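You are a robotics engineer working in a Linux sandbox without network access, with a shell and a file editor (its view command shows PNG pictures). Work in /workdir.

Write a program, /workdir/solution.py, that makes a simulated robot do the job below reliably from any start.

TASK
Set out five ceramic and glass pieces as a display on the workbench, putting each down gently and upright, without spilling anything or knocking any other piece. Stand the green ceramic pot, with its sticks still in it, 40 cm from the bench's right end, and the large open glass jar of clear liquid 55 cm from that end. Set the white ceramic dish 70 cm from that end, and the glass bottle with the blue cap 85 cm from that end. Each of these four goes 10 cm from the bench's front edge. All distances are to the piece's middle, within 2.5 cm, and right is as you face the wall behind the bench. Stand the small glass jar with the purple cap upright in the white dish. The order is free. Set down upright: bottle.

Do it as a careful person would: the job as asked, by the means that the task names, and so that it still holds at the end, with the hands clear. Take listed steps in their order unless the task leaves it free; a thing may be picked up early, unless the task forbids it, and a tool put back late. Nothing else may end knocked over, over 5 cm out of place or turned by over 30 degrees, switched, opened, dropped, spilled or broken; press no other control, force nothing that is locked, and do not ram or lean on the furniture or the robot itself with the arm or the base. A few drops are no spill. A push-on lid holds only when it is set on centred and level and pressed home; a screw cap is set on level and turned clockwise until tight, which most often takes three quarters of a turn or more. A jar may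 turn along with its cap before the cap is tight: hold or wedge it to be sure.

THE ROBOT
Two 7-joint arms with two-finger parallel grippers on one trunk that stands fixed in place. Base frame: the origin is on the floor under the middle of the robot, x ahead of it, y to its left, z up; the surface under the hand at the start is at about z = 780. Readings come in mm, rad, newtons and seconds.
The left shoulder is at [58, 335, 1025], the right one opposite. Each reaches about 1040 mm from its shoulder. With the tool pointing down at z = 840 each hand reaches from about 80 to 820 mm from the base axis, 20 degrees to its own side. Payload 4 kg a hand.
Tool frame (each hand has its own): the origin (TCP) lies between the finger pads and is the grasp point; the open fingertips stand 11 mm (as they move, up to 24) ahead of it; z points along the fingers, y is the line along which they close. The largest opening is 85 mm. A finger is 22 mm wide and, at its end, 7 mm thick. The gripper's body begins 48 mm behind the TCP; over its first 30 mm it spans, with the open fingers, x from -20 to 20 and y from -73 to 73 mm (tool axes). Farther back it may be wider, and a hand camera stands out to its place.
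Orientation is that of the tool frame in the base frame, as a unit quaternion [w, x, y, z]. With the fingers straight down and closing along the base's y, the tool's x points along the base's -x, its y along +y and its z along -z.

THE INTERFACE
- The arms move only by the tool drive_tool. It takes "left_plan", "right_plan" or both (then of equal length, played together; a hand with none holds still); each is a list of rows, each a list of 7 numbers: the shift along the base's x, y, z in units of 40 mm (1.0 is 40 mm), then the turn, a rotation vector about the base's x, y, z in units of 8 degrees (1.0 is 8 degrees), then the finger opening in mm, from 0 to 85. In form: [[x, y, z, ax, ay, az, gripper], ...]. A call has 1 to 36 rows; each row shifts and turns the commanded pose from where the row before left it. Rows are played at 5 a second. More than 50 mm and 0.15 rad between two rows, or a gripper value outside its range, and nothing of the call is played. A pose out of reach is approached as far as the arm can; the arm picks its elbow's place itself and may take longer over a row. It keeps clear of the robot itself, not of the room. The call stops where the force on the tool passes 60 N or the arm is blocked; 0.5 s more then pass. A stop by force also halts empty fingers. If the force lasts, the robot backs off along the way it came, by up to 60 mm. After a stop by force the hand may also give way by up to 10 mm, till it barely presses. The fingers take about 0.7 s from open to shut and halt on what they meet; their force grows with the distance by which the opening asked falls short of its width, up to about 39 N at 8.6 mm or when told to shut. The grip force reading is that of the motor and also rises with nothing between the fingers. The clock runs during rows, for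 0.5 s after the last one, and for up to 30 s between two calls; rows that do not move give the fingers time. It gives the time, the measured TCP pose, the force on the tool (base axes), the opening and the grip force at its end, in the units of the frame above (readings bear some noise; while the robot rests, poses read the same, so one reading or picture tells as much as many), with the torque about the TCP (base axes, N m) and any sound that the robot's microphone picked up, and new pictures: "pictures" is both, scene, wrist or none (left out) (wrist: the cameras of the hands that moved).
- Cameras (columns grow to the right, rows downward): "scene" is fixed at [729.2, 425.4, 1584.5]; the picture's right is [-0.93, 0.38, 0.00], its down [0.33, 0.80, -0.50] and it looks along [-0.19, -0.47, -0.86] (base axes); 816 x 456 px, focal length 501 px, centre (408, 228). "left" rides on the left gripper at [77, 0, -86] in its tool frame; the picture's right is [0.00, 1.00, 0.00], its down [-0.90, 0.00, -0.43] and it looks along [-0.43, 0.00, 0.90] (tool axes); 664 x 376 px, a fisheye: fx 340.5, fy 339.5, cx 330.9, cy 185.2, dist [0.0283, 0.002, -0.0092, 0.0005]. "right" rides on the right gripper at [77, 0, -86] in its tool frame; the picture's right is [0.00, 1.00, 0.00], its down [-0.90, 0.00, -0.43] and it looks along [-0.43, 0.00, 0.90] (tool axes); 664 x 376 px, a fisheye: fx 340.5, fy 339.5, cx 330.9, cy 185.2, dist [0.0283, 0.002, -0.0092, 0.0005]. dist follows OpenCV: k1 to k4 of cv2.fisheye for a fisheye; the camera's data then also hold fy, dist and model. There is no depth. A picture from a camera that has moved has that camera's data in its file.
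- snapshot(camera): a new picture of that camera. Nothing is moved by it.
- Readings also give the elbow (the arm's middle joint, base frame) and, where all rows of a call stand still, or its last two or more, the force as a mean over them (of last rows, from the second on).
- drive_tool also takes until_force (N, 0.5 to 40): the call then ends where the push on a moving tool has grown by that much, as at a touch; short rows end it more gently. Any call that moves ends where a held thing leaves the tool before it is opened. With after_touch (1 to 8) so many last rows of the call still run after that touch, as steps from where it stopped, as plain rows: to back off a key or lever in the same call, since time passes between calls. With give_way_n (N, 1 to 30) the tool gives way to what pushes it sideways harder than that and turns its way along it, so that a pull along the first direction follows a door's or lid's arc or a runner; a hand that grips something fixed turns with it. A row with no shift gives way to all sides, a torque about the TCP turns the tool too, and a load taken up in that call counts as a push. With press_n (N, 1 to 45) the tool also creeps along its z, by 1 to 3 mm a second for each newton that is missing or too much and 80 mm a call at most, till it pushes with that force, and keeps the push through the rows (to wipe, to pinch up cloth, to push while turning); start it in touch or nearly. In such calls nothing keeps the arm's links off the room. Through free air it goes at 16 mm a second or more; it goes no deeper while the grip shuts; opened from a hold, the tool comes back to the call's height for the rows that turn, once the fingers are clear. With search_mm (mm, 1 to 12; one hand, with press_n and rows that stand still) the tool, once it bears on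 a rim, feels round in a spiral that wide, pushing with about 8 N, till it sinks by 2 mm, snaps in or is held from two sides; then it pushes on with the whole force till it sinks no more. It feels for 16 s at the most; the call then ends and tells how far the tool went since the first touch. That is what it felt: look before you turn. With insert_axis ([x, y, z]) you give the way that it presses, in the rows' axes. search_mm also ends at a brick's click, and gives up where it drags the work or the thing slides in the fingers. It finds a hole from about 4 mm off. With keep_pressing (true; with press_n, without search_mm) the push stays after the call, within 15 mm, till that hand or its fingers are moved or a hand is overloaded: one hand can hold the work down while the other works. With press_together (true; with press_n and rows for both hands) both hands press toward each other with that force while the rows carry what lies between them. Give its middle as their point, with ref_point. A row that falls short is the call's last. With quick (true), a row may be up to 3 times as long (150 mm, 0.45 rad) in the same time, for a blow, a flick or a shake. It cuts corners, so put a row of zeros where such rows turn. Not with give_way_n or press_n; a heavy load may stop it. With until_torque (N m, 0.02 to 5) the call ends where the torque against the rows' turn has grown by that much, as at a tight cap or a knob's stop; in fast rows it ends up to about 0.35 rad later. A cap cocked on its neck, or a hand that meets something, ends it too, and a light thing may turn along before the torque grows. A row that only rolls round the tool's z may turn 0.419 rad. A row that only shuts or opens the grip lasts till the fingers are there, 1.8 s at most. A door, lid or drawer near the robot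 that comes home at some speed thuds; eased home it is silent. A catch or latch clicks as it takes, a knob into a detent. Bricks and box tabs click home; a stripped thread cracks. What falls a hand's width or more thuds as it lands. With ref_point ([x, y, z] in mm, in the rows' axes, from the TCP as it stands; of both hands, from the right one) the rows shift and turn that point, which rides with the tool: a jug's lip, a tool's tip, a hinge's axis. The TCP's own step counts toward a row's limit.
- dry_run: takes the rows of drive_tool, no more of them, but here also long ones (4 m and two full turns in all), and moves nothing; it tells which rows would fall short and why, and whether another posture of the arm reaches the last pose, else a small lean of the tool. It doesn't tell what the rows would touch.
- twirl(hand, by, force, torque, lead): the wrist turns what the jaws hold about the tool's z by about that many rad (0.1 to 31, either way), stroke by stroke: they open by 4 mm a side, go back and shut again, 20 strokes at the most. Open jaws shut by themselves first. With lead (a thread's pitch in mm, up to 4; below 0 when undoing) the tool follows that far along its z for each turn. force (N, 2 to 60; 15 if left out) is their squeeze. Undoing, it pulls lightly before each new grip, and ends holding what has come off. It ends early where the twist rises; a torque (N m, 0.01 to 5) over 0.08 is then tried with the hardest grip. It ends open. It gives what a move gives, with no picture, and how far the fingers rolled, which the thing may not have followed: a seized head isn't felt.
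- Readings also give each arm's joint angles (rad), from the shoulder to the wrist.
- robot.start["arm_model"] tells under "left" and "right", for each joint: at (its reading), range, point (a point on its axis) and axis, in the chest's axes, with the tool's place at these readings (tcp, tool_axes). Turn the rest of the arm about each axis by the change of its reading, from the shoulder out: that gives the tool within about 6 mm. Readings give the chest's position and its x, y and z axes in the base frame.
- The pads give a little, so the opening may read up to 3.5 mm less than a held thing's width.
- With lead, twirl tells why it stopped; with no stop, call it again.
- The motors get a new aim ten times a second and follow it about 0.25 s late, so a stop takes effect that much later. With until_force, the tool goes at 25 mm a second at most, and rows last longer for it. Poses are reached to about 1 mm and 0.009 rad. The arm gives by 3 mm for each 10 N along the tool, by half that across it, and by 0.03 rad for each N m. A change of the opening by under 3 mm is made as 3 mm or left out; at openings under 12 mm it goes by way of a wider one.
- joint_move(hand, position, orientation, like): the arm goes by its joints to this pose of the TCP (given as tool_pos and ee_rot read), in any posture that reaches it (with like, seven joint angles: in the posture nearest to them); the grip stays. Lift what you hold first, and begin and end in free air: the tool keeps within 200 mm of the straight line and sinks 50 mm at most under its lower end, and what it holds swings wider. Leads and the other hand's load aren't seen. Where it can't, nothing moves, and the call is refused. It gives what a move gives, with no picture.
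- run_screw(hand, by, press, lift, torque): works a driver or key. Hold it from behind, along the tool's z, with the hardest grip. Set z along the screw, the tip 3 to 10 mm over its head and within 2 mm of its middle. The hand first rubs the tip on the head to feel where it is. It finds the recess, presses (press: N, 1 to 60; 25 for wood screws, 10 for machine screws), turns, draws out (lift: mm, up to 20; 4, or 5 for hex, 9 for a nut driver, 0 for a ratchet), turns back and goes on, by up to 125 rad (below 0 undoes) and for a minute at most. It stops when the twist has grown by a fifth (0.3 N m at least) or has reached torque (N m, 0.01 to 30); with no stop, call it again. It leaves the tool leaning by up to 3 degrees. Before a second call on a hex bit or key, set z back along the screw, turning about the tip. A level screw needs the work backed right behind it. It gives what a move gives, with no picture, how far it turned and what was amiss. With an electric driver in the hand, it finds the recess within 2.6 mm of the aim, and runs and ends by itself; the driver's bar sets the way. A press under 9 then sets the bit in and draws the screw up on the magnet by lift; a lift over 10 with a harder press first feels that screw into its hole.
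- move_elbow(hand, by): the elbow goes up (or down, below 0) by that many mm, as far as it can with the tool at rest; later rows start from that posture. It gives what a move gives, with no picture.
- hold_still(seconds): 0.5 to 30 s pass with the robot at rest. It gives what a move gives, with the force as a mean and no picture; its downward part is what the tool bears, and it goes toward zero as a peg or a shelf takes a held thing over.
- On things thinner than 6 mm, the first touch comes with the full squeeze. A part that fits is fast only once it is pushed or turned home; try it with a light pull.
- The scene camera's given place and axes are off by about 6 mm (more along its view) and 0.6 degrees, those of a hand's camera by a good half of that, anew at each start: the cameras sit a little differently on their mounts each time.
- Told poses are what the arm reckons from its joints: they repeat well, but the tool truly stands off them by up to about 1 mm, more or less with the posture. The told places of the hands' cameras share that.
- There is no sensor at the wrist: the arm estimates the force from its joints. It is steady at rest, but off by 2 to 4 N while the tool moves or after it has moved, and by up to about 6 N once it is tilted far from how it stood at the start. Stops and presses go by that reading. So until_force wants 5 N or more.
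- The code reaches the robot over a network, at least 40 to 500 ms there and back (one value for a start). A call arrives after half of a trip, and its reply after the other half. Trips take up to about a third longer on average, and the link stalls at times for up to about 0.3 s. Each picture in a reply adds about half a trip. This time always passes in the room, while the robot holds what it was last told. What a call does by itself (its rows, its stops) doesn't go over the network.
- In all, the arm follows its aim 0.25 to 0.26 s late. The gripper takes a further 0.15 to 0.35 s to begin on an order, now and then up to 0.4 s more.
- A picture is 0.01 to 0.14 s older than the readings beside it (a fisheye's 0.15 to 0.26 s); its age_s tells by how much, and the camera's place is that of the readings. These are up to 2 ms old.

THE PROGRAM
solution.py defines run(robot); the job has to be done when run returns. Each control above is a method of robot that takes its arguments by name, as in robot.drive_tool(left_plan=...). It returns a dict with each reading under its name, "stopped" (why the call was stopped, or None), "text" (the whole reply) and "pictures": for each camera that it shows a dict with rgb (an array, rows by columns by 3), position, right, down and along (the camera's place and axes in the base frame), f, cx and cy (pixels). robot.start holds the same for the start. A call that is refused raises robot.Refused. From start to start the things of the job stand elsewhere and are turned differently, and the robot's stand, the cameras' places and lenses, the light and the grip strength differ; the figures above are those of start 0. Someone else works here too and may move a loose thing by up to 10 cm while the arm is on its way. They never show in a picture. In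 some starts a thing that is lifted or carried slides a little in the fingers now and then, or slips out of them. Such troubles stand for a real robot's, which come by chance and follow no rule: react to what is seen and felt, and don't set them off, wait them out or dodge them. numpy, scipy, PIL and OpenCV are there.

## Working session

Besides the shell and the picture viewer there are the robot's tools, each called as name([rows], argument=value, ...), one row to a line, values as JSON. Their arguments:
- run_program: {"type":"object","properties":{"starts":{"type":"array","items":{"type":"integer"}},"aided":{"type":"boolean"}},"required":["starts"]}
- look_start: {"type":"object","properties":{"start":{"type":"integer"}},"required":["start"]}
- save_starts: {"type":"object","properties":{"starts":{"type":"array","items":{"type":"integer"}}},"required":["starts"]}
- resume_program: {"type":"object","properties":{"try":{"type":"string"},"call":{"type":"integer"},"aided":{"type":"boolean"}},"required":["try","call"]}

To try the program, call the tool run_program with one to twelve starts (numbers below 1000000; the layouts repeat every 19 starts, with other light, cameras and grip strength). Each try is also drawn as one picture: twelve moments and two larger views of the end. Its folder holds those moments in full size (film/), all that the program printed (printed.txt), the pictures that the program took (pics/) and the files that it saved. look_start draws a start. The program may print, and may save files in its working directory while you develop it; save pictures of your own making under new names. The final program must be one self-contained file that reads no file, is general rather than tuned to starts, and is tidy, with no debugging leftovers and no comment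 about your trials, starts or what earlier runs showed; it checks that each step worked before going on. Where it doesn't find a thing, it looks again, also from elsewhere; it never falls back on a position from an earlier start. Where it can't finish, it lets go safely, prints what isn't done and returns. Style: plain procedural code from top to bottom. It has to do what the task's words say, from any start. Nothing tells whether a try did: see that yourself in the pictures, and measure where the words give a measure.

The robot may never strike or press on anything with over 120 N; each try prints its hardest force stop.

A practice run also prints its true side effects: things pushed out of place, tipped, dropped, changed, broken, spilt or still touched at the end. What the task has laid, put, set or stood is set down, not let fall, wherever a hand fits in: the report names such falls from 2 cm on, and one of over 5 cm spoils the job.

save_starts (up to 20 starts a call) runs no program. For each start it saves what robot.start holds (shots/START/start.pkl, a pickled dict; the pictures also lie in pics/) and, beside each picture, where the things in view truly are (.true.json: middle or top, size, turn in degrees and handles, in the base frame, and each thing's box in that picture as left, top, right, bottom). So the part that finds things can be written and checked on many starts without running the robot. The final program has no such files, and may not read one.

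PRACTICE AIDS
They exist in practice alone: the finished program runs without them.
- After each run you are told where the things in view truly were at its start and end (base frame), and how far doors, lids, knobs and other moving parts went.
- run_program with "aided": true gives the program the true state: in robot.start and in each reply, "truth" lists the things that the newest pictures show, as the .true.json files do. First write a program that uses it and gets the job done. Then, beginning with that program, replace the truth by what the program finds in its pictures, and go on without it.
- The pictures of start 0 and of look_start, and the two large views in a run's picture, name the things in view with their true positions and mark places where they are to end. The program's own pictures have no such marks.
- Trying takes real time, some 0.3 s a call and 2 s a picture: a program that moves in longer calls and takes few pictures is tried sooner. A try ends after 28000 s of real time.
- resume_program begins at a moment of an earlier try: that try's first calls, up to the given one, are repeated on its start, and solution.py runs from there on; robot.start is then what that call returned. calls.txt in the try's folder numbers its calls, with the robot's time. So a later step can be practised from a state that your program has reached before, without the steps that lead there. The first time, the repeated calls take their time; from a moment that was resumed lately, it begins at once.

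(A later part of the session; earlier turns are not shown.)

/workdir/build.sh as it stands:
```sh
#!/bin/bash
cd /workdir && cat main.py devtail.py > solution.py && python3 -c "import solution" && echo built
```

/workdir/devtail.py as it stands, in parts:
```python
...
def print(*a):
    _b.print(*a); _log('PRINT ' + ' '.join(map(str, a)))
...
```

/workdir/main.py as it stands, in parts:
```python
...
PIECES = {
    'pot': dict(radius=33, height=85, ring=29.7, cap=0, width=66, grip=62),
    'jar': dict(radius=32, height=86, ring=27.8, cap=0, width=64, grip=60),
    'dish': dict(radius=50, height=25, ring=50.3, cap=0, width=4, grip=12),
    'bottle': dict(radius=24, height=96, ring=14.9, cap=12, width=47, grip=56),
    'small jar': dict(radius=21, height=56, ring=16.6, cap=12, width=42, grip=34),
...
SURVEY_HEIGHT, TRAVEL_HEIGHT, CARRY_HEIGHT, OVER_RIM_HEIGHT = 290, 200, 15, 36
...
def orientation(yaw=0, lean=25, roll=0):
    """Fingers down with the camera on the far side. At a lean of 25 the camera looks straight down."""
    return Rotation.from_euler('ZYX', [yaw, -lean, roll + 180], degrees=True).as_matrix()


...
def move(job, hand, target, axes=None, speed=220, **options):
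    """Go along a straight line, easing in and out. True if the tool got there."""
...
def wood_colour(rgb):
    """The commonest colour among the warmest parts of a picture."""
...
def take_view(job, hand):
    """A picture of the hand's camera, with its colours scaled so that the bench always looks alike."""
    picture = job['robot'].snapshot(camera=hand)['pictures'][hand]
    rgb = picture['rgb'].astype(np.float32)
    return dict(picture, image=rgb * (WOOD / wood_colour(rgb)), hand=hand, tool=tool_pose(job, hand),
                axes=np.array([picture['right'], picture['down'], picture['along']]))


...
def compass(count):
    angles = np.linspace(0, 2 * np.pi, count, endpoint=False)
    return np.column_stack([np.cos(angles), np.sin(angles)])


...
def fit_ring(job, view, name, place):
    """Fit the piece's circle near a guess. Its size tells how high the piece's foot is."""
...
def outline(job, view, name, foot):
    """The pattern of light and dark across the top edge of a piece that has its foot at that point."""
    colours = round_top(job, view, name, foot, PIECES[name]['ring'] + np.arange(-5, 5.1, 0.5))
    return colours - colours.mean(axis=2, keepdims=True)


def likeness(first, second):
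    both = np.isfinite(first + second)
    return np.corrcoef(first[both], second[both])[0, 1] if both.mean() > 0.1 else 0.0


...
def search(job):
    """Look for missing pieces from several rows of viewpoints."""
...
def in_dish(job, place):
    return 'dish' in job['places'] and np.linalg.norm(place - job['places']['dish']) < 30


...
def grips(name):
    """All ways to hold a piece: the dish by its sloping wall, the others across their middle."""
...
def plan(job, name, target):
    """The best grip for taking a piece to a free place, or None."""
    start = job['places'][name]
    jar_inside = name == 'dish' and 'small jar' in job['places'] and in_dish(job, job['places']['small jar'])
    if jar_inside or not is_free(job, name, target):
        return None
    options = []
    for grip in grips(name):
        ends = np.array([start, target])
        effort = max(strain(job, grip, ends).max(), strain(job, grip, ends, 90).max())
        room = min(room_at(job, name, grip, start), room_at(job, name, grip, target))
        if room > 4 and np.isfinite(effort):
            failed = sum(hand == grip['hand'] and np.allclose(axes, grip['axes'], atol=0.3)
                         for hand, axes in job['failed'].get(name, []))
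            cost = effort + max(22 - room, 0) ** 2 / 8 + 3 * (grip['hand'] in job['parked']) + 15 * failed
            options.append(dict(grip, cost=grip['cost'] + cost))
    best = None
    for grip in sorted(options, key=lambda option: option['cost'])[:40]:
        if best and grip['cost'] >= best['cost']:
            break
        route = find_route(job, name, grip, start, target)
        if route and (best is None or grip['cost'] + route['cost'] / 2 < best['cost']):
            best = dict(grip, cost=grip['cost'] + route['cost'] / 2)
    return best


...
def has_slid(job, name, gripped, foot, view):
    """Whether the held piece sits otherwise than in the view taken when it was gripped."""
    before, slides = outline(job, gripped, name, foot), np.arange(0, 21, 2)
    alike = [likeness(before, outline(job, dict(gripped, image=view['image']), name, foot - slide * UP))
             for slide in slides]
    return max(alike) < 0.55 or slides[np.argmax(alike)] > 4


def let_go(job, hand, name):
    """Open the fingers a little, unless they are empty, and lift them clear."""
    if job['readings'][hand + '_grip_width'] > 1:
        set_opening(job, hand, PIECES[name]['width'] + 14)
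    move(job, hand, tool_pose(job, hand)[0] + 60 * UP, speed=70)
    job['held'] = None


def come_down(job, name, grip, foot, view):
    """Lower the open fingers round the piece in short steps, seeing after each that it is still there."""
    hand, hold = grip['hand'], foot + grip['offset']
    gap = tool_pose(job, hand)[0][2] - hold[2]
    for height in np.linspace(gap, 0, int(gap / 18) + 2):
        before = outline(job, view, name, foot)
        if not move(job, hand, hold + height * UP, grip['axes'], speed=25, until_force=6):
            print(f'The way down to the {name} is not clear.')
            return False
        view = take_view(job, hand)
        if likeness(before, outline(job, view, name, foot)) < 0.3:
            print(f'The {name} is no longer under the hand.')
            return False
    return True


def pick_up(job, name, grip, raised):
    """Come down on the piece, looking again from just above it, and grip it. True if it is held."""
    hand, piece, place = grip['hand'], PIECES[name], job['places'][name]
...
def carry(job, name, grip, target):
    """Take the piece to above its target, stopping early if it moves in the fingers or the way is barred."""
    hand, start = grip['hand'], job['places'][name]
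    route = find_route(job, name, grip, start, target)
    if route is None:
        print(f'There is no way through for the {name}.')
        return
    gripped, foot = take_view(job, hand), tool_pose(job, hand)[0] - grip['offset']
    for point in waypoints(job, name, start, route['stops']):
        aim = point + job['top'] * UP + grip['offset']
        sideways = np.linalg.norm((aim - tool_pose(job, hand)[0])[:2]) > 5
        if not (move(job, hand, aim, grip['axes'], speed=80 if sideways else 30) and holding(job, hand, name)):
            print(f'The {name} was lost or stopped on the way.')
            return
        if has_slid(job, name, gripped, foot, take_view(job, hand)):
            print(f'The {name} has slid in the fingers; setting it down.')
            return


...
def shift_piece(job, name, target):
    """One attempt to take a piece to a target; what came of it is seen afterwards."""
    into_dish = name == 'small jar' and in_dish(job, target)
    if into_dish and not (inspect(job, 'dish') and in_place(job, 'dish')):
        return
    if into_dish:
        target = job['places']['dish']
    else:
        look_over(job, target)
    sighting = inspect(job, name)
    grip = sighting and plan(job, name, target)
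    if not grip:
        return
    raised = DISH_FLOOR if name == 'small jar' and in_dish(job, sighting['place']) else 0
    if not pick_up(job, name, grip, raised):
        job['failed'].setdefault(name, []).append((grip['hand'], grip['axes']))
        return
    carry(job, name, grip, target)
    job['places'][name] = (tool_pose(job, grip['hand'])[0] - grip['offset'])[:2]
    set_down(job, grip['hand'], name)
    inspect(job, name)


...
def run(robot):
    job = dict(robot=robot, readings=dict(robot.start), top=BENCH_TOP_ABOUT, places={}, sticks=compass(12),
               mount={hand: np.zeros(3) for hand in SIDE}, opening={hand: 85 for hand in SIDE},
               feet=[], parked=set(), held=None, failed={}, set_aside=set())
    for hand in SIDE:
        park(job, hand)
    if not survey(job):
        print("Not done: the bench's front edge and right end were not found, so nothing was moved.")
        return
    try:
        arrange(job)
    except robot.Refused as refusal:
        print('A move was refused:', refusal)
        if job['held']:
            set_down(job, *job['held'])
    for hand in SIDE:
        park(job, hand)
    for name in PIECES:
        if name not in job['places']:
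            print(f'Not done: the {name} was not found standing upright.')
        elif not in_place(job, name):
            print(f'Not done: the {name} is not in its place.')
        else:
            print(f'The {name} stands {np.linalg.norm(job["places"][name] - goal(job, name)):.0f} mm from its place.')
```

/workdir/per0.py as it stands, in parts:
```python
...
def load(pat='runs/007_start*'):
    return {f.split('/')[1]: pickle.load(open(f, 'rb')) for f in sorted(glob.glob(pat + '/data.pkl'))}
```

```bash
cd /workdir && cat > off3.py <<'EOF'
import main as m, numpy as np, re, glob, json, cv2, sys
def load_view(f):
    j=json.load(open(f.replace('.png','.json')))
    pic={k:(np.array(v) if isinstance(v,list) else v) for k,v in j.items()}
    pic['rgb']=cv2.imread(f)[...,::-1].copy()
    hand=f[:-4].split('_')[-1]
    rgb=pic['rgb'].astype(np.float32)
    return dict(pic,image=rgb*(m.WOOD/m.wood_colour(rgb)),hand=hand,axes=np.array([pic['right'],pic['down'],pic['along']]))
def events(d):
    """one entry per picture after the survey"""
    pics=[f for f in sorted(glob.glob(d+'/pics/*.png')) if not '/000_' in f]
    L=open(d+'/trace.txt').read().splitlines()
    i=[k for k,l in enumerate(L) if 'survey:' in l][0]
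    nums=[np.array([float(x) for x in a.split(',')]) for a in re.findall(r'array\(\[([^\]]*)\]',L[i])]
    job=dict(top=780.,mount={'left':nums[0],'right':nums[1]})
    ev=[];name=None;closed=None;opt=''
    for k,l in enumerate(L[i:]):
        mm=re.search(r"next_move: \('([a-z ]+)'",l)
        if mm: name=mm.group(1); closed=None
        mm=re.search(r"drive: (.) n(\d+) \[([-\d.]+), ([-\d.]+), ([-\d.]+)\] y([-\d]+) l([-\d]+) r([-\d]+) w([\d.]+) ",l)
        if mm:
            p=np.array([float(mm.group(a)) for a in (3,4,5)]); w=float(mm.group(9)); ang=[float(mm.group(a)) for a in (6,7,8)]; opt='until_force' in l
            if mm.group(2)=='1': closed=p if abs(w-m.PIECES[name]['width'])<4.5 else None
        mm=re.search(r"take_view: #(\d+)",l)
        if mm: ev.append(dict(f=pics[int(mm.group(1))-1],name=name,p=p,closed=closed,ang=ang,down=opt,line=i+k))
    return job,ev
def grip_of(e): return min(m.grips(e['name']),key=lambda g:np.abs(g['axes']-m.orientation(*e['ang'])).max())
EOF
cat > off5.py <<'EOF'
from off3 import *
S={}
for d in sorted(glob.glob('runs/010_start*')):
    job,ev=events(d)
    for a,b in zip(ev,ev[1:]):
        if b['down']:
            foot=b['p']-grip_of(b)['offset']; foot[2]=780
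            o=m.outline(job,load_view(a['f']),b['name'],foot); v=load_view(b['f'])
            S.setdefault(b['name'],[]).append([max(m.likeness(o,m.outline(job,v,b['name'],foot+[*(r*w),0])) for w in m.compass(12)) for r in (0,2,4,6,10,20,40)])
        if a['name']=='small jar' and a['closed'] is not None and b['closed'] is None:
            print(a['f'],m.fit_ring(job,load_view(a['f']),'dish',a['p'][:2]),a['p'])
for k,s in S.items(): print(k,np.min(s,0).round(2),np.max(s,0).round(2))
EOF
python3 off5.py
```

```text
runs/010_start65/pics/215_left.png None [748.8 230.6 829. ]
runs/010_start65/pics/260_left.png {'place': array([627.22039174, -29.1100747 ]), 'scale': np.float64(0.9791645766151708), 'foot': np.float64(783.2931418855645), 'share': np.float64(0.5888888888888889), 'slant': np.float64(13.775269629162604)} [627.3 -29.8 850.1]
runs/010_start66/pics/235_left.png {'place': array([630.3509569 , -29.40716647]), 'scale': np.float64(0.9842197352329664), 'foot': np.float64(782.4920507811008), 'share': np.float64(0.5777777777777777), 'slant': np.float64(13.81131115542547)} [630.4 -30.1 850.6]
runs/010_start68/pics/226_left.png {'place': array([528.02522345,  21.88743692]), 'scale': np.float64(0.9788962248621191), 'foot': np.float64(783.043023655374), 'share': np.float64(0.5666666666666667), 'slant': np.float64(19.857120979166048)} [528.4  21.5 850.9]
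pot [0.8  0.7  0.48 0.42 0.36 0.42 0.05] [0.99 0.88 0.74 0.63 0.58 0.53 0.42]
jar [ 0.74  0.36  0.03 -0.01  0.01  0.02  0.04] [0.98 0.56 0.23 0.13 0.13 0.16 0.2 ]
dish [0.72 0.67 0.49 0.29 0.23 0.22 0.16] [0.96 0.85 0.64 0.55 0.5  0.4  0.36]
bottle [0.87 0.73 0.57 0.49 0.34 0.17 0.09] [0.99 0.88 0.73 0.64 0.58 0.41 0.4 ]
small jar [ 0.87  0.75  0.58  0.42  0.21 -0.01  0.02] [0.97 0.85 0.67 0.64 0.57 0.39 0.28]
```

```bash
cd /workdir && python3 - <<'EOF'
s=open('main.py').read()
def rep(a,b):
    global s
    assert s.count(a)==1,(s.count(a),a)
    s=s.replace(a,b)
rep("outline(job, view, name, foot)) < 0.3:","outline(job, view, name, foot)) < 0.55:")
rep("max(alike) < 0.55","max(alike) < 0.7")
rep("""            failed = sum(hand == grip['hand'] and np.allclose(axes, grip['axes'], atol=0.3)
                         for hand, axes in job['failed'].get(name, []))
""","""            failed = sum(old['hand'] == grip['hand'] and np.allclose(old['axes'], grip['axes'], atol=0.3)
                         for place, old in job['failed'] if np.linalg.norm(place - start) < 8)
""")
rep("job['failed'].setdefault(name, []).append((grip['hand'], grip['axes']))","job['failed'].append((sighting['place'], grip))")
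rep("failed={}","failed=[]")
rep("""        if has_slid(job, name, gripped, foot, take_view(job, hand)):
            print(f'The {name} has slid in the fingers; setting it down.')
            return
""","""        view = take_view(job, hand)
        if has_slid(job, name, gripped, foot, view):
            print(f'The {name} has slid in the fingers; setting it down.')
            return
    if name == 'small jar' and in_dish(job, target) and not dish_is_below(job, view, target):
        print('The dish is not below the small jar; taking the jar back.')
        for stop in [*route['stops'][:-1], start]:
            move(job, hand, np.append(stop, job['top'] + OVER_RIM_HEIGHT) + grip['offset'], speed=80)
""")
rep('''def let_go(''','''def dish_is_below(job, view, place):
    """Whether the part of the dish's rim that the hand leaves in view is where it should be."""
    fit = fit_ring(job, view, 'dish', place)
    return fit is not None and fit['share'] > 0.3 and np.linalg.norm(fit['place'] - place) < 8


def let_go(''')
open('main.py','w').write(s)
EOF
sed -i 's/failed={}/failed=[]/' off2.py; ./build.sh
```

```text
built
```

run_program(starts=[69,70,71,72,73,74,75,76,77,78,79,80])

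```text
start 69: the program ran to its end; ended at 368 s after 244 calls; force stops 0; side effects: none; picture: runs/011_start69/film.png
truly, at the start (base frame, mm): brush pot middle [700.0, -160.0, 822.0], turned -90.0 degrees; workbench top [610.0, 270.0, 780.0], turned -90.0 degrees; rinsing jar middle [641.0, -71.0, 823.0], turned -166.0 degrees; thinner dish middle [711.0, 176.0, 794.0], turned 96.0 degrees; thinner bottle middle [522.0, 519.0, 826.0], turned -158.0 degrees; cement jar middle [700.0, 280.0, 806.0], turned -90.0 degrees; thinner bottle cap middle [522.0, 519.0, 870.0], turned -158.0 degrees; cement jar cap middle [700.0, 280.0, 830.0], turned -90.0 degrees; stirring stick middle [715.0, -149.0, 847.0], turned -86.0 degrees; stirring stick middle [715.0, -171.0, 847.0], turned -94.0 degrees; stirring stick middle [717.0, -160.0, 846.0], turned -90.0 degrees; front left wheel middle [845.0, 404.0, 804.0], turned to -0.0 degrees (shut 0.0, open 360.0); boom rest middle [888.0, 353.0, 854.0], turned -89.0 degrees
truly, at the end (base frame, mm): brush pot middle [579.0, -280.0, 822.0], turned -90.0 degrees; workbench top [610.0, 270.0, 780.0], turned -90.0 degrees; rinsing jar middle [579.0, -129.0, 823.0], turned -166.0 degrees; thinner dish middle [580.0, 19.0, 792.0], turned 96.0 degrees; thinner bottle middle [580.0, 169.0, 826.0], turned -158.0 degrees; cement jar middle [580.0, 20.0, 810.0], turned -90.0 degrees; stirring stick middle [590.0, -286.0, 844.0], turned -91.0 degrees; stirring stick middle [592.0, -282.0, 844.0], turned -89.0 degrees; stirring stick middle [591.0, -275.0, 843.0], turned -87.0 degrees; thinner bottle cap middle [580.0, 169.0, 870.0], turned -158.0 degrees; dusting brush middle [757.0, -384.0, 785.0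], turned -89.0 degrees; cement brush middle [795.0, -361.0, 783.0], turned -92.0 degrees; front left wheel middle [845.0, 404.0, 804.0], turned to -0.0 degrees (shut 0.0, open 360.0); truck cab middle [887.0, 428.0, 841.0], turned -89.0 degrees; wide paint brush middle [830.0, -362.0, 784.0], turned -86.0 degrees; buffing sponge middle [795.0, -635.0, 790.0]
truly, parts that move: front left wheel turns from 0 (shut) to 360 (open) degrees: -0 at the start, -0 to -0 on the way, -0 at the end; rear left wheel turns from 0 (shut) to 360 (open) degrees: -0 at the start, -0 to -0 on the way, -0 at the end; front right wheel turns from 0 (shut) to 360 (open) degrees: -0 at the start, -0 to -0 on the way, -0 at the end
The dish was lost or stopped on the way.
The pot stands 0 mm from its place.
The jar stands 0 mm from its place.
The dish stands 1 mm from its place.
The bottle stands 1 mm from its place.
The small jar stands 1 mm from its place.

start 70: the program ran to its end; ended at 393 s after 224 calls; force stops 0; side effects: none; picture: runs/011_start70/film.png
truly, at the start (base frame, mm): brush pot middle [700.0, -260.0, 822.0], turned -90.0 degrees; workbench top [610.0, 170.0, 780.0], turned -90.0 degrees; rinsing jar middle [680.0, -73.0, 823.0], turned 69.0 degrees; thinner dish middle [564.0, 64.0, 792.0], turned 45.0 degrees; thinner bottle middle [568.0, 245.0, 826.0], turned -16.0 degrees; cement jar middle [700.0, 180.0, 806.0], turned -90.0 degrees; thinner bottle cap middle [568.0, 245.0, 870.0], turned -16.0 degrees; cement jar cap middle [700.0, 180.0, 830.0], turned -90.0 degrees; front left wheel middle [845.0, 304.0, 804.0], turned to -0.0 degrees (shut 0.0, open 360.0); boom rest middle [888.0, 254.0, 854.0], turned -89.0 degrees
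truly, at the end (base frame, mm): brush pot middle [580.0, -377.0, 822.0], turned -90.0 degrees; workbench top [610.0, 170.0, 780.0], turned -90.0 degrees; rinsing jar middle [581.0, -228.0, 823.0], turned 69.0 degrees; thinner dish middle [581.0, -78.0, 792.0], turned 43.0 degrees; thinner bottle middle [582.0, 72.0, 826.0], turned -15.0 degrees; cement jar middle [583.0, -78.0, 810.0], turned -90.0 degrees; stirring stick middle [592.0, -384.0, 844.0], turned -94.0 degrees; stirring stick middle [597.0, -378.0, 846.0], turned -90.0 degrees; stirring stick middle [592.0, -373.0, 843.0], turned -83.0 degrees; dusting brush middle [757.0, -484.0, 785.0], turned -89.0 degrees; cement brush middle [795.0, -461.0, 783.0], turned -92.0 degrees; wide paint brush middle [830.0, -462.0, 784.0], turned -86.0 degrees; wax tin middle [805.0, -280.0, 787.0], turned -90.0 degrees; thinner bottle cap middle [582.0, 72.0, 870.0], turned -15.0 degrees; truck cab middle [887.0, 328.0, 841.0], turned -89.0 degrees; front left wheel middle [845.0, 304.0, 804.0], turned to -0.0 degrees (shut 0.0, open 360.0)
truly, parts that move: front left wheel turns from 0 (shut) to 360 (open) degrees: -0 at the start, -0 to -0 on the way, -0 at the end; rear left wheel turns from 0 (shut) to 360 (open) degrees: -0 at the start, -0 to -0 on the way, -0 at the end; clothes peg leg turns from 0 (shut) to 14 (open) degrees: -0 at the start, -0 to -0 on the way, -0 at the end; clothes peg leg turns from 0 (shut) to 14 (open) degrees: -0 at the start, -0 to -0 on the way, -0 at the end
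The dish is no longer under the hand.
The pot stands 2 mm from its place.
The jar stands 2 mm from its place.
The dish stands 2 mm from its place.
The bottle stands 0 mm from its place.
The small jar stands 3 mm from its place.

start 71: the program ran to its end; ended at 348 s after 270 calls; force stops 0; side effects: none; picture: runs/011_start71/film.png
truly, at the start (base frame, mm): brush pot middle [700.0, -210.0, 822.0], turned -90.0 degrees; workbench top [610.0, 220.0, 780.0], turned -90.0 degrees; rinsing jar middle [664.0, -94.0, 823.0], turned -163.0 degrees; thinner dish middle [552.0, 48.0, 792.0], turned 138.0 degrees; thinner bottle middle [675.0, 386.0, 826.0], turned 150.0 degrees; cement jar middle [700.0, 230.0, 806.0], turned -90.0 degrees; stirring stick middle [715.0, -199.0, 847.0], turned -86.0 degrees; stirring stick middle [715.0, -221.0, 847.0], turned -94.0 degrees; stirring stick middle [717.0, -210.0, 846.0], turned -90.0 degrees; thinner bottle cap middle [675.0, 386.0, 870.0], turned 150.0 degrees; cement jar cap middle [700.0, 230.0, 830.0], turned -90.0 degrees; wax tin middle [805.0, -230.0, 787.0], turned -90.0 degrees; cement brush middle [795.0, -411.0, 783.0], turned -92.0 degrees; dusting brush middle [757.0, -434.0, 785.0], turned -89.0 degrees
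truly, at the end (base frame, mm): brush pot middle [581.0, -330.0, 822.0], turned -90.0 degrees; workbench top [610.0, 220.0, 780.0], turned -90.0 degrees; rinsing jar middle [581.0, -179.0, 823.0], turned -162.0 degrees; thinner dish middle [580.0, -31.0, 792.0], turned 134.0 degrees; thinner bottle middle [583.0, 120.0, 826.0], turned 158.0 degrees; cement jar middle [582.0, -31.0, 810.0], turned -90.0 degrees; stirring stick middle [592.0, -335.0, 843.0], turned -90.0 degrees; stirring stick middle [596.0, -330.0, 845.0], turned -89.0 degrees; stirring stick middle [592.0, -324.0, 843.0], turned -84.0 degrees; dusting brush middle [757.0, -434.0, 785.0], turned -89.0 degrees; thinner bottle cap middle [583.0, 120.0, 870.0], turned 158.0 degrees; cement brush middle [795.0, -411.0, 783.0], turned -92.0 degrees; wide paint brush middle [830.0, -412.0, 784.0], turned -86.0 degrees; front left wheel middle [845.0, 354.0, 804.0], turned to -0.0 degrees (shut 0.0, open 360.0); truck cab middle [887.0, 378.0, 841.0], turned -89.0 degrees; fine paint brush middle [862.0, -411.0, 783.0], turned -89.0 degrees
truly, parts that move: front left wheel turns from 0 (shut) to 360 (open) degrees: -0 at the start, -0 to -0 on the way, -0 at the end; rear left wheel turns from 0 (shut) to 360 (open) degrees: -0 at the start, -0 to -0 on the way, -0 at the end; clothes peg leg turns from 0 (shut) to 14 (open) degrees: -0 at the start, -0 to -0 on the way, -0 at the end; clothes peg leg turns from 0 (shut) to 14 (open) degrees: -0 at the start, -0 to -0 on the way, -0 at the end
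The dish is no longer under the hand.
The dish is no longer under the hand.
The bottle has slid in the fingers; setting it down.
The pot stands 2 mm from its place.
The jar stands 1 mm from its place.
The dish stands 1 mm from its place.
The bottle stands 0 mm from its place.
The small jar stands 2 mm from its place.

start 72: the program ran to its end; ended at 343 s after 238 calls; force stops 0; side effects: none; picture: runs/011_start72/film.png
truly, at the start (base frame, mm): brush pot middle [750.0, -210.0, 822.0], turned -90.0 degrees; workbench top [660.0, 220.0, 780.0], turned -90.0 degrees; rinsing jar middle [755.0, -115.0, 823.0], turned -164.0 degrees; thinner dish middle [583.0, 42.0, 792.0], turned -136.0 degrees; thinner bottle middle [591.0, 330.0, 826.0], turned -66.0 degrees; cement jar middle [750.0, 230.0, 806.0], turned -90.0 degrees; thinner bottle cap middle [591.0, 330.0, 870.0], turned -66.0 degrees; stirring stick middle [765.0, -222.0, 847.0], turned -94.0 degrees; stirring stick middle [765.0, -199.0, 847.0], turned -86.0 degrees; stirring stick middle [767.0, -210.0, 846.0], turned -90.0 degrees; cement jar cap middle [750.0, 230.0, 830.0], turned -90.0 degrees
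truly, at the end (base frame, mm): brush pot middle [633.0, -330.0, 822.0], turned -90.0 degrees; workbench top [660.0, 220.0, 780.0], turned -90.0 degrees; rinsing jar middle [632.0, -180.0, 823.0], turned -163.0 degrees; thinner dish middle [632.0, -30.0, 792.0], turned -135.0 degrees; thinner bottle middle [632.0, 121.0, 826.0], turned -66.0 degrees; cement jar middle [631.0, -29.0, 810.0], turned -90.0 degrees; stirring stick middle [644.0, -335.0, 843.0], turned -91.0 degrees; stirring stick middle [649.0, -330.0, 845.0], turned -89.0 degrees; stirring stick middle [645.0, -324.0, 843.0], turned -83.0 degrees; thinner bottle cap middle [632.0, 121.0, 870.0], turned -66.0 degrees; dusting brush middle [807.0, -434.0, 785.0], turned -89.0 degrees; cement brush middle [845.0, -411.0, 783.0], turned -92.0 degrees
truly, parts that move: rear left wheel turns from 0 (shut) to 360 (open) degrees: -0 at the start, -0 to -0 on the way, -0 at the end; clothes peg leg turns from 0 (shut) to 14 (open) degrees: -0 at the start, -0 to -0 on the way, -0 at the end; clothes peg leg turns from 0 (shut) to 14 (open) degrees: -0 at the start, -0 to -0 on the way, -0 at the end; front left wheel turns from 0 (shut) to 360 (open) degrees: -0 at the start, -0 to -0 on the way, -0 at the end
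The dish was lost or stopped on the way.
The pot stands 3 mm from its place.
The jar stands 3 mm from its place.
The dish stands 1 mm from its place.
The bottle stands 1 mm from its place.
The small jar stands 1 mm from its place.

start 73: the program ran to its end; ended at 348 s after 218 calls; force stops 0; side effects: none; picture: runs/011_start73/film.png
truly, at the start (base frame, mm): brush pot middle [750.0, -210.0, 822.0], turned -90.0 degrees; workbench top [660.0, 220.0, 780.0], turned -90.0 degrees; rinsing jar middle [647.0, -44.0, 823.0], turned -47.0 degrees; thinner dish middle [583.0, 193.0, 792.0], turned 66.0 degrees; thinner bottle middle [705.0, 432.0, 826.0], turned 46.0 degrees; cement jar middle [750.0, 230.0, 806.0], turned -90.0 degrees
truly, at the end (base frame, mm): brush pot middle [632.0, -329.0, 822.0], turned -90.0 degrees; workbench top [660.0, 220.0, 780.0], turned -90.0 degrees; rinsing jar middle [631.0, -180.0, 823.0], turned -47.0 degrees; thinner dish middle [631.0, -30.0, 792.0], turned 67.0 degrees; thinner bottle middle [631.0, 120.0, 826.0], turned 46.0 degrees; cement jar middle [631.0, -30.0, 810.0], turned -90.0 degrees; stirring stick middle [643.0, -335.0, 843.0], turned -94.0 degrees; stirring stick middle [649.0, -330.0, 846.0], turned -90.0 degrees; stirring stick middle [644.0, -324.0, 843.0], turned -87.0 degrees; thinner bottle cap middle [631.0, 120.0, 870.0], turned 46.0 degrees; dusting brush middle [807.0, -434.0, 785.0], turned -89.0 degrees; cement brush middle [845.0, -411.0, 783.0], turned -92.0 degrees
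truly, parts that move: rear left wheel turns from 0 (shut) to 360 (open) degrees: -0 at the start, -0 to -0 on the way, -0 at the end; clothes peg leg turns from 0 (shut) to 14 (open) degrees: -0 at the start, -0 to -0 on the way, -0 at the end; clothes peg leg turns from 0 (shut) to 14 (open) degrees: -0 at the start, -0 to -0 on the way, -0 at the end; front left wheel turns from 0 (shut) to 360 (open) degrees: -0 at the start, -0 to -0 on the way, -0 at the end; front right wheel turns from 0 (shut) to 360 (open) degrees: -0 at the start, -0 to -0 on the way, -0 at the end
The pot stands 2 mm from its place.
The jar stands 1 mm from its place.
The dish stands 1 mm from its place.
The bottle stands 2 mm from its place.
The small jar stands 1 mm from its place.

start 74: the program ran to its end; ended at 384 s after 215 calls; force stops 0; side effects: none; picture: runs/011_start74/film.png
truly, at the start (base frame, mm): brush pot middle [700.0, -160.0, 822.0], turned -90.0 degrees; workbench top [610.0, 270.0, 780.0], turned -90.0 degrees; rinsing jar middle [680.0, -67.0, 823.0], turned -26.0 degrees; thinner dish middle [564.0, 96.0, 792.0], turned -145.0 degrees; thinner bottle middle [564.0, 486.0, 826.0], turned 97.0 degrees; cement jar middle [700.0, 280.0, 806.0], turned -90.0 degrees; thinner bottle cap middle [564.0, 486.0, 870.0], turned 97.0 degrees; cement jar cap middle [700.0, 280.0, 830.0], turned -90.0 degrees
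truly, at the end (base frame, mm): brush pot middle [579.0, -282.0, 822.0], turned -90.0 degrees; workbench top [610.0, 270.0, 780.0], turned -90.0 degrees; rinsing jar middle [580.0, -133.0, 823.0], turned -26.0 degrees; thinner dish middle [580.0, 18.0, 792.0], turned -146.0 degrees; thinner bottle middle [580.0, 168.0, 826.0], turned 97.0 degrees; cement jar middle [579.0, 19.0, 810.0], turned -90.0 degrees; stirring stick middle [590.0, -287.0, 843.0], turned -90.0 degrees; stirring stick middle [592.0, -282.0, 844.0], turned -90.0 degrees; stirring stick middle [592.0, -276.0, 844.0], turned -81.0 degrees; thinner bottle cap middle [580.0, 168.0, 870.0], turned 97.0 degrees; dusting brush middle [757.0, -384.0, 785.0], turned -89.0 degrees; cement brush middle [795.0, -361.0, 783.0], turned -92.0 degrees; front left wheel middle [845.0, 404.0, 804.0], turned to -0.0 degrees (shut 0.0, open 360.0); truck cab middle [887.0, 428.0, 841.0], turned -89.0 degrees; wide paint brush middle [830.0, -362.0, 784.0], turned -86.0 degrees; buffing sponge middle [795.0, -635.0, 790.0]
truly, parts that move: front left wheel turns from 0 (shut) to 360 (open) degrees: -0 at the start, -0 to -0 on the way, -0 at the end; rear left wheel turns from 0 (shut) to 360 (open) degrees: -0 at the start, -0 to -0 on the way, -0 at the end; rear right wheel turns from 0 (shut) to 360 (open) degrees: -0 at the start, -0 to -0 on the way, -0 at the end
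The pot stands 2 mm from its place.
The jar stands 2 mm from its place.
The dish stands 2 mm from its place.
The bottle stands 1 mm from its place.
The small jar stands 2 mm from its place.

start 75: the program ran to its end; ended at 306 s after 220 calls; force stops 0; side effects: none; picture: runs/011_start75/film.png
truly, at the start (base frame, mm): brush pot middle [750.0, -210.0, 822.0], turned -90.0 degrees; workbench top [660.0, 220.0, 780.0], turned -90.0 degrees; rinsing jar middle [715.0, -105.0, 823.0], turned -103.0 degrees; thinner dish middle [619.0, 177.0, 792.0], turned 108.0 degrees; thinner bottle middle [637.0, 523.0, 826.0], turned 176.0 degrees; cement jar middle [750.0, 230.0, 806.0], turned -90.0 degrees; stirring stick middle [765.0, -221.0, 847.0], turned -94.0 degrees; stirring stick middle [765.0, -199.0, 847.0], turned -86.0 degrees; stirring stick middle [767.0, -210.0, 846.0], turned -90.0 degrees; cement jar cap middle [750.0, 230.0, 830.0], turned -90.0 degrees; wax tin middle [855.0, -230.0, 787.0], turned -90.0 degrees
truly, at the end (base frame, mm): brush pot middle [631.0, -331.0, 822.0], turned -90.0 degrees; workbench top [660.0, 220.0, 780.0], turned -90.0 degrees; rinsing jar middle [631.0, -181.0, 823.0], turned -103.0 degrees; thinner dish middle [631.0, -31.0, 792.0], turned 107.0 degrees; thinner bottle middle [632.0, 119.0, 826.0], turned 176.0 degrees; cement jar middle [631.0, -32.0, 810.0], turned -90.0 degrees; stirring stick middle [642.0, -335.0, 844.0], turned -91.0 degrees; stirring stick middle [644.0, -331.0, 844.0], turned -89.0 degrees; stirring stick middle [642.0, -325.0, 843.0], turned -86.0 degrees; dusting brush middle [807.0, -434.0, 785.0], turned -89.0 degrees; thinner bottle cap middle [632.0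, 119.0, 870.0], turned 176.0 degrees; cement brush middle [845.0, -411.0, 783.0], turned -92.0 degrees
truly, parts that move: rear left wheel turns from 0 (shut) to 360 (open) degrees: -0 at the start, -0 to -0 on the way, -0 at the end; magnifier head turns from -15 (shut) to 60 (open) degrees: -0 at the start, -0 to -0 on the way, -0 at the end; clothes peg leg turns from 0 (shut) to 14 (open) degrees: -0 at the start, -0 to -0 on the way, -0 at the end; clothes peg leg turns from 0 (shut) to 14 (open) degrees: -0 at the start, -0 to -0 on the way, -0 at the end; front left wheel turns from 0 (shut) to 360 (open) degrees: -0 at the start, -0 to -0 on the way, -0 at the end; clothes peg leg turns from 0 (shut) to 14 (open) degrees: -0 at the start, -0 to -0 on the way, -0 at the end
The pot stands 1 mm from its place.
The jar stands 0 mm from its place.
The dish stands 0 mm from its place.
The bottle stands 2 mm from its place.
The small jar stands 1 mm from its place.

start 76: the program ran to its end; ended at 341 s after 209 calls; force stops 0; side effects: none; picture: runs/011_start76/film.png
truly, at the start (base frame, mm): brush pot middle [700.0, -160.0, 822.0], turned -90.0 degrees; workbench top [610.0, 270.0, 780.0], turned -90.0 degrees; rinsing jar middle [633.0, -64.0, 823.0], turned -133.0 degrees; thinner dish middle [601.0, 95.0, 792.0], turned -11.0 degrees; thinner bottle middle [720.0, 152.0, 826.0], turned -80.0 degrees; cement jar middle [700.0, 280.0, 806.0], turned -90.0 degrees; thinner bottle cap middle [720.0, 152.0, 870.0], turned -80.0 degrees; cement jar cap middle [700.0, 280.0, 830.0], turned -90.0 degrees
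truly, at the end (base frame, mm): brush pot middle [581.0, -280.0, 822.0], turned -90.0 degrees; workbench top [610.0, 270.0, 780.0], turned -90.0 degrees; rinsing jar middle [580.0, -129.0, 823.0], turned -132.0 degrees; thinner dish middle [581.0, 20.0, 792.0], turned -13.0 degrees; thinner bottle middle [581.0, 171.0, 826.0], turned -80.0 degrees; cement jar middle [581.0, 20.0, 810.0], turned -90.0 degrees; stirring stick middle [595.0, -288.0, 845.0], turned -99.0 degrees; stirring stick middle [593.0, -282.0, 843.0], turned -88.0 degrees; stirring stick middle [593.0, -276.0, 843.0], turned -85.0 degrees; thinner bottle cap middle [581.0, 171.0, 870.0], turned -80.0 degrees; dusting brush middle [757.0, -384.0, 785.0], turned -89.0 degrees; cement brush middle [795.0, -361.0, 783.0], turned -92.0 degrees; front left wheel middle [845.0, 404.0, 804.0], turned to -0.0 degrees (shut 0.0, open 360.0); truck cab middle [887.0, 428.0, 841.0], turned -89.0 degrees; wide paint brush middle [830.0, -362.0, 784.0], turned -86.0 degrees; buffing sponge middle [795.0, -635.0, 790.0]
truly, parts that move: front left wheel turns from 0 (shut) to 360 (open) degrees: -0 at the start, -0 to -0 on the way, -0 at the end; rear left wheel turns from 0 (shut) to 360 (open) degrees: -0 at the start, -0 to -0 on the way, -0 at the end
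The pot stands 2 mm from its place.
The jar stands 3 mm from its place.
The dish stands 1 mm from its place.
The bottle stands 1 mm from its place.
The small jar stands 0 mm from its place.

start 77: the program ran to its end; ended at 312 s after 223 calls; force stops 0; side effects: none; picture: runs/011_start77/film.png
truly, at the start (base frame, mm): brush pot middle [750.0, -160.0, 822.0], turned -90.0 degrees; workbench top [660.0, 270.0, 780.0], turned -90.0 degrees; rinsing jar middle [769.0, -15.0, 823.0], turned -1.0 degrees; thinner dish middle [592.0, 137.0, 792.0], turned 144.0 degrees; thinner bottle middle [600.0, 554.0, 826.0], turned 106.0 degrees; cement jar middle [750.0, 280.0, 806.0], turned -90.0 degrees; thinner bottle cap middle [600.0, 554.0, 870.0], turned 106.0 degrees; cement jar cap middle [750.0, 280.0, 830.0], turned -90.0 degrees; stirring stick middle [765.0, -171.0, 847.0], turned -94.0 degrees; stirring stick middle [765.0, -149.0, 847.0], turned -86.0 degrees; stirring stick middle [767.0, -160.0, 846.0], turned -90.0 degrees
truly, at the end (base frame, mm): brush pot middle [631.0, -281.0, 822.0], turned -90.0 degrees; workbench top [660.0, 270.0, 780.0], turned -90.0 degrees; rinsing jar middle [629.0, -131.0, 823.0], turned -1.0 degrees; thinner dish middle [629.0, 19.0, 792.0], turned 144.0 degrees; thinner bottle middle [629.0, 168.0, 826.0], turned 106.0 degrees; cement jar middle [628.0, 18.0, 810.0], turned -90.0 degrees; stirring stick middle [642.0, -286.0, 843.0], turned -94.0 degrees; stirring stick middle [647.0, -281.0, 846.0], turned -90.0 degrees; stirring stick middle [642.0, -275.0, 843.0], turned -86.0 degrees; thinner bottle cap middle [629.0, 168.0, 870.0], turned 106.0 degrees; dusting brush middle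 [807.0, -384.0, 785.0], turned -89.0 degrees; cement brush middle [845.0, -361.0, 783.0], turned -92.0 degrees
truly, parts that move: magnifier head turns from -15 (shut) to 60 (open) degrees: -0 at the start, -0 to -0 on the way, -0 at the end; front left wheel turns from 0 (shut) to 360 (open) degrees: -0 at the start, -0 to -0 on the way, -0 at the end; clothes peg leg turns from 0 (shut) to 14 (open) degrees: -0 at the start, -0 to -0 on the way, -0 at the end; rear left wheel turns from 0 (shut) to 360 (open) degrees: -0 at the start, -0 to -0 on the way, -0 at the end
The pot stands 1 mm from its place.
The jar stands 0 mm from its place.
The dish stands 1 mm from its place.
The bottle stands 3 mm from its place.
The small jar stands 1 mm from its place.

start 78: the program ran to its end; ended at 388 s after 231 calls; force stops 0; side effects: none; picture: runs/011_start78/film.png
truly, at the start (base frame, mm): brush pot middle [700.0, -160.0, 822.0], turned -90.0 degrees; workbench top [610.0, 270.0, 780.0], turned -90.0 degrees; rinsing jar middle [678.0, -1.0, 823.0], turned -99.0 degrees; thinner dish middle [578.0, 235.0, 792.0], turned 49.0 degrees; thinner bottle middle [549.0, 561.0, 826.0], turned 23.0 degrees; cement jar middle [700.0, 280.0, 806.0], turned -90.0 degrees; cement jar cap middle [700.0, 280.0, 830.0], turned -90.0 degrees; stirring stick middle [715.0, -149.0, 847.0], turned -86.0 degrees; stirring stick middle [715.0, -171.0, 847.0], turned -94.0 degrees; stirring stick middle [717.0, -160.0, 846.0], turned -90.0 degrees; thinner bottle cap middle [549.0, 561.0, 870.0], turned 23.0 degrees; wax tin middle [805.0, -180.0, 787.0], turned -90.0 degrees; front left wheel middle [845.0, 404.0, 804.0], turned to -0.0 degrees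 (shut 0.0, open 360.0); boom rest middle [888.0, 353.0, 854.0], turned -89.0 degrees; model fire truck middle [890.0, 251.0, 824.0], turned -89.0 degrees; rear left wheel middle [858.0, 125.0, 804.0], turned to -0.0 degrees (shut 0.0, open 360.0)
truly, at the end (base frame, mm): brush pot middle [582.0, -280.0, 822.0], turned -90.0 degrees; workbench top [610.0, 270.0, 780.0], turned -90.0 degrees; rinsing jar middle [582.0, -130.0, 823.0], turned -99.0 degrees; thinner dish middle [583.0, 20.0, 792.0], turned 49.0 degrees; thinner bottle middle [583.0, 170.0, 826.0], turned 16.0 degrees; cement jar middle [585.0, 21.0, 810.0], turned -90.0 degrees; stirring stick middle [593.0, -286.0, 844.0], turned -91.0 degrees; stirring stick middle [596.0, -281.0, 844.0], turned -89.0 degrees; stirring stick middle [594.0, -275.0, 843.0], turned -87.0 degrees; thinner bottle cap middle [583.0, 170.0, 870.0], turned 16.0 degrees; dusting brush middle [757.0, -384.0, 785.0], turned -89.0 degrees; cement brush middle [795.0, -361.0, 783.0], turned -92.0 degrees; front left wheel middle [845.0, 404.0, 804.0], turned to -0.0 degrees (shut 0.0, open 360.0); truck cab middle [887.0, 428.0, 841.0], turned -89.0 degrees; wide paint brush middle [830.0, -362.0, 784.0], turned -86.0 degrees; buffing sponge middle [795.0, -635.0, 790.0]
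truly, parts that move: front left wheel turns from 0 (shut) to 360 (open) degrees: -0 at the start, -0 to -0 on the way, -0 at the end; rear left wheel turns from 0 (shut) to 360 (open) degrees: -0 at the start, -0 to -0 on the way, -0 at the end; clothes peg leg turns from 0 (shut) to 14 (open) degrees: -0 at the start, -0 to -0 on the way, -0 at the end
The dish is no longer under the hand.
The pot stands 2 mm from its place.
The jar stands 2 mm from its place.
The dish stands 2 mm from its place.
The bottle stands 2 mm from its place.
The small jar stands 2 mm from its place.

start 79: the program ran to its end; ended at 314 s after 222 calls; force stops 0; side effects: none; picture: runs/011_start79/film.png
truly, at the start (base frame, mm): brush pot middle [650.0, -260.0, 822.0], turned -90.0 degrees; workbench top [560.0, 170.0, 780.0], turned -90.0 degrees; rinsing jar middle [530.0, -106.0, 823.0], turned -160.0 degrees; thinner dish middle [580.0, 88.0, 792.0], turned 174.0 degrees; thinner bottle middle [663.0, 529.0, 826.0], turned -139.0 degrees; cement jar middle [650.0, 180.0, 806.0], turned -90.0 degrees; stirring stick middle [665.0, -249.0, 847.0], turned -86.0 degrees; stirring stick middle [667.0, -260.0, 846.0], turned -90.0 degrees; stirring stick middle [665.0, -271.0, 847.0], turned -94.0 degrees; cement jar cap middle [650.0, 180.0, 830.0], turned -90.0 degrees
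truly, at the end (base frame, mm): brush pot middle [531.0, -380.0, 822.0], turned -87.0 degrees; workbench top [560.0, 170.0, 780.0], turned -90.0 degrees; rinsing jar middle [532.0, -230.0, 823.0], turned -160.0 degrees; thinner dish middle [531.0, -79.0, 792.0], turned 175.0 degrees; thinner bottle middle [531.0, 71.0, 826.0], turned -139.0 degrees; cement jar middle [533.0, -80.0, 810.0], turned -86.0 degrees; stirring stick middle [542.0, -385.0, 844.0], turned -90.0 degrees; stirring stick middle [544.0, -381.0, 844.0], turned -89.0 degrees; stirring stick middle [544.0, -371.0, 845.0], turned -81.0 degrees; dusting brush middle [707.0, -484.0, 785.0], turned -89.0 degrees; cement brush middle [745.0, -461.0, 783.0], turned -92.0 degrees; magnifier head middle [852.0, 468.0, 1254.0], turned to -0.0 degrees (shut -15.0, open 60.0); wide paint brush middle [780.0, -462.0, 784.0], turned -86.0 degrees; truck cab middle [837.0, 328.0, 841.0], turned -89.0 degrees; wax tin middle [755.0, -280.0, 787.0], turned -90.0 degrees; front left wheel middle [795.0, 304.0, 804.0], turned to -0.0 degrees (shut 0.0, open 360.0)
truly, parts that move: magnifier head turns from -15 (shut) to 60 (open) degrees: -0 at the start, -0 to -0 on the way, -0 at the end; front left wheel turns from 0 (shut) to 360 (open) degrees: -0 at the start, -0 to -0 on the way, -0 at the end; rear left wheel turns from 0 (shut) to 360 (open) degrees: -0 at the start, -0 to -0 on the way, -0 at the end; clothes peg leg turns from 0 (shut) to 14 (open) degrees: -0 at the start, -0 to -0 on the way, -0 at the end
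The pot stands 1 mm from its place.
The jar stands 1 mm from its place.
The dish stands 2 mm from its place.
The bottle stands 2 mm from its place.
The small jar stands 2 mm from its place.

start 80: the program ran to its end; ended at 313 s after 225 calls; force stops 0; side effects: none; picture: runs/011_start80/film.png
truly, at the start (base frame, mm): brush pot middle [700.0, -210.0, 822.0], turned -90.0 degrees; workbench top [610.0, 220.0, 780.0], turned -90.0 degrees; rinsing jar middle [595.0, -20.0, 823.0], turned 79.0 degrees; thinner dish middle [597.0, 310.0, 792.0], turned -161.0 degrees; thinner bottle middle [696.0, 499.0, 826.0], turned -172.0 degrees; cement jar middle [700.0, 230.0, 806.0], turned -90.0 degrees; cement jar cap middle [700.0, 230.0, 830.0], turned -90.0 degrees; thinner bottle cap middle [696.0, 499.0, 870.0], turned -172.0 degrees
truly, at the end (base frame, mm): brush pot middle [579.0, -331.0, 822.0], turned -90.0 degrees; workbench top [610.0, 220.0, 780.0], turned -90.0 degrees; rinsing jar middle [581.0, -181.0, 823.0], turned 79.0 degrees; thinner dish middle [581.0, -31.0, 792.0], turned -159.0 degrees; thinner bottle middle [581.0, 118.0, 826.0], turned -171.0 degrees; cement jar middle [580.0, -32.0, 810.0], turned -90.0 degrees; stirring stick middle [590.0, -338.0, 844.0], turned -93.0 degrees; stirring stick middle [593.0, -333.0, 844.0], turned -89.0 degrees; stirring stick middle [591.0, -326.0, 843.0], turned -84.0 degrees; dusting brush middle [757.0, -434.0, 785.0], turned -89.0 degrees; thinner bottle cap middle [581.0, 118.0, 870.0], turned -171.0 degrees; cement brush middle [795.0, -411.0, 783.0], turned -92.0 degrees; wide paint brush middle [830.0, -412.0, 784.0], turned -86.0 degrees; front left wheel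 middle [845.0, 354.0, 804.0], turned to -0.0 degrees (shut 0.0, open 360.0); truck cab middle [887.0, 378.0, 841.0], turned -89.0 degrees; fine paint brush middle [862.0, -411.0, 783.0], turned -89.0 degrees
truly, parts that move: front left wheel turns from 0 (shut) to 360 (open) degrees: -0 at the start, -0 to -0 on the way, -0 at the end; rear left wheel turns from 0 (shut) to 360 (open) degrees: -0 at the start, -0 to -0 on the way, -0 at the end; clothes peg leg turns from 0 (shut) to 14 (open) degrees: -0 at the start, -0 to -0 on the way, -0 at the end; clothes peg leg turns from 0 (shut) to 14 (open) degrees: -0 at the start, -0 to -0 on the way, -0 at the end
The pot stands 1 mm from its place.
The jar stands 2 mm from its place.
The dish stands 2 mm from its place.
The bottle stands 4 mm from its place.
The small jar stands 1 mm from its place.
```

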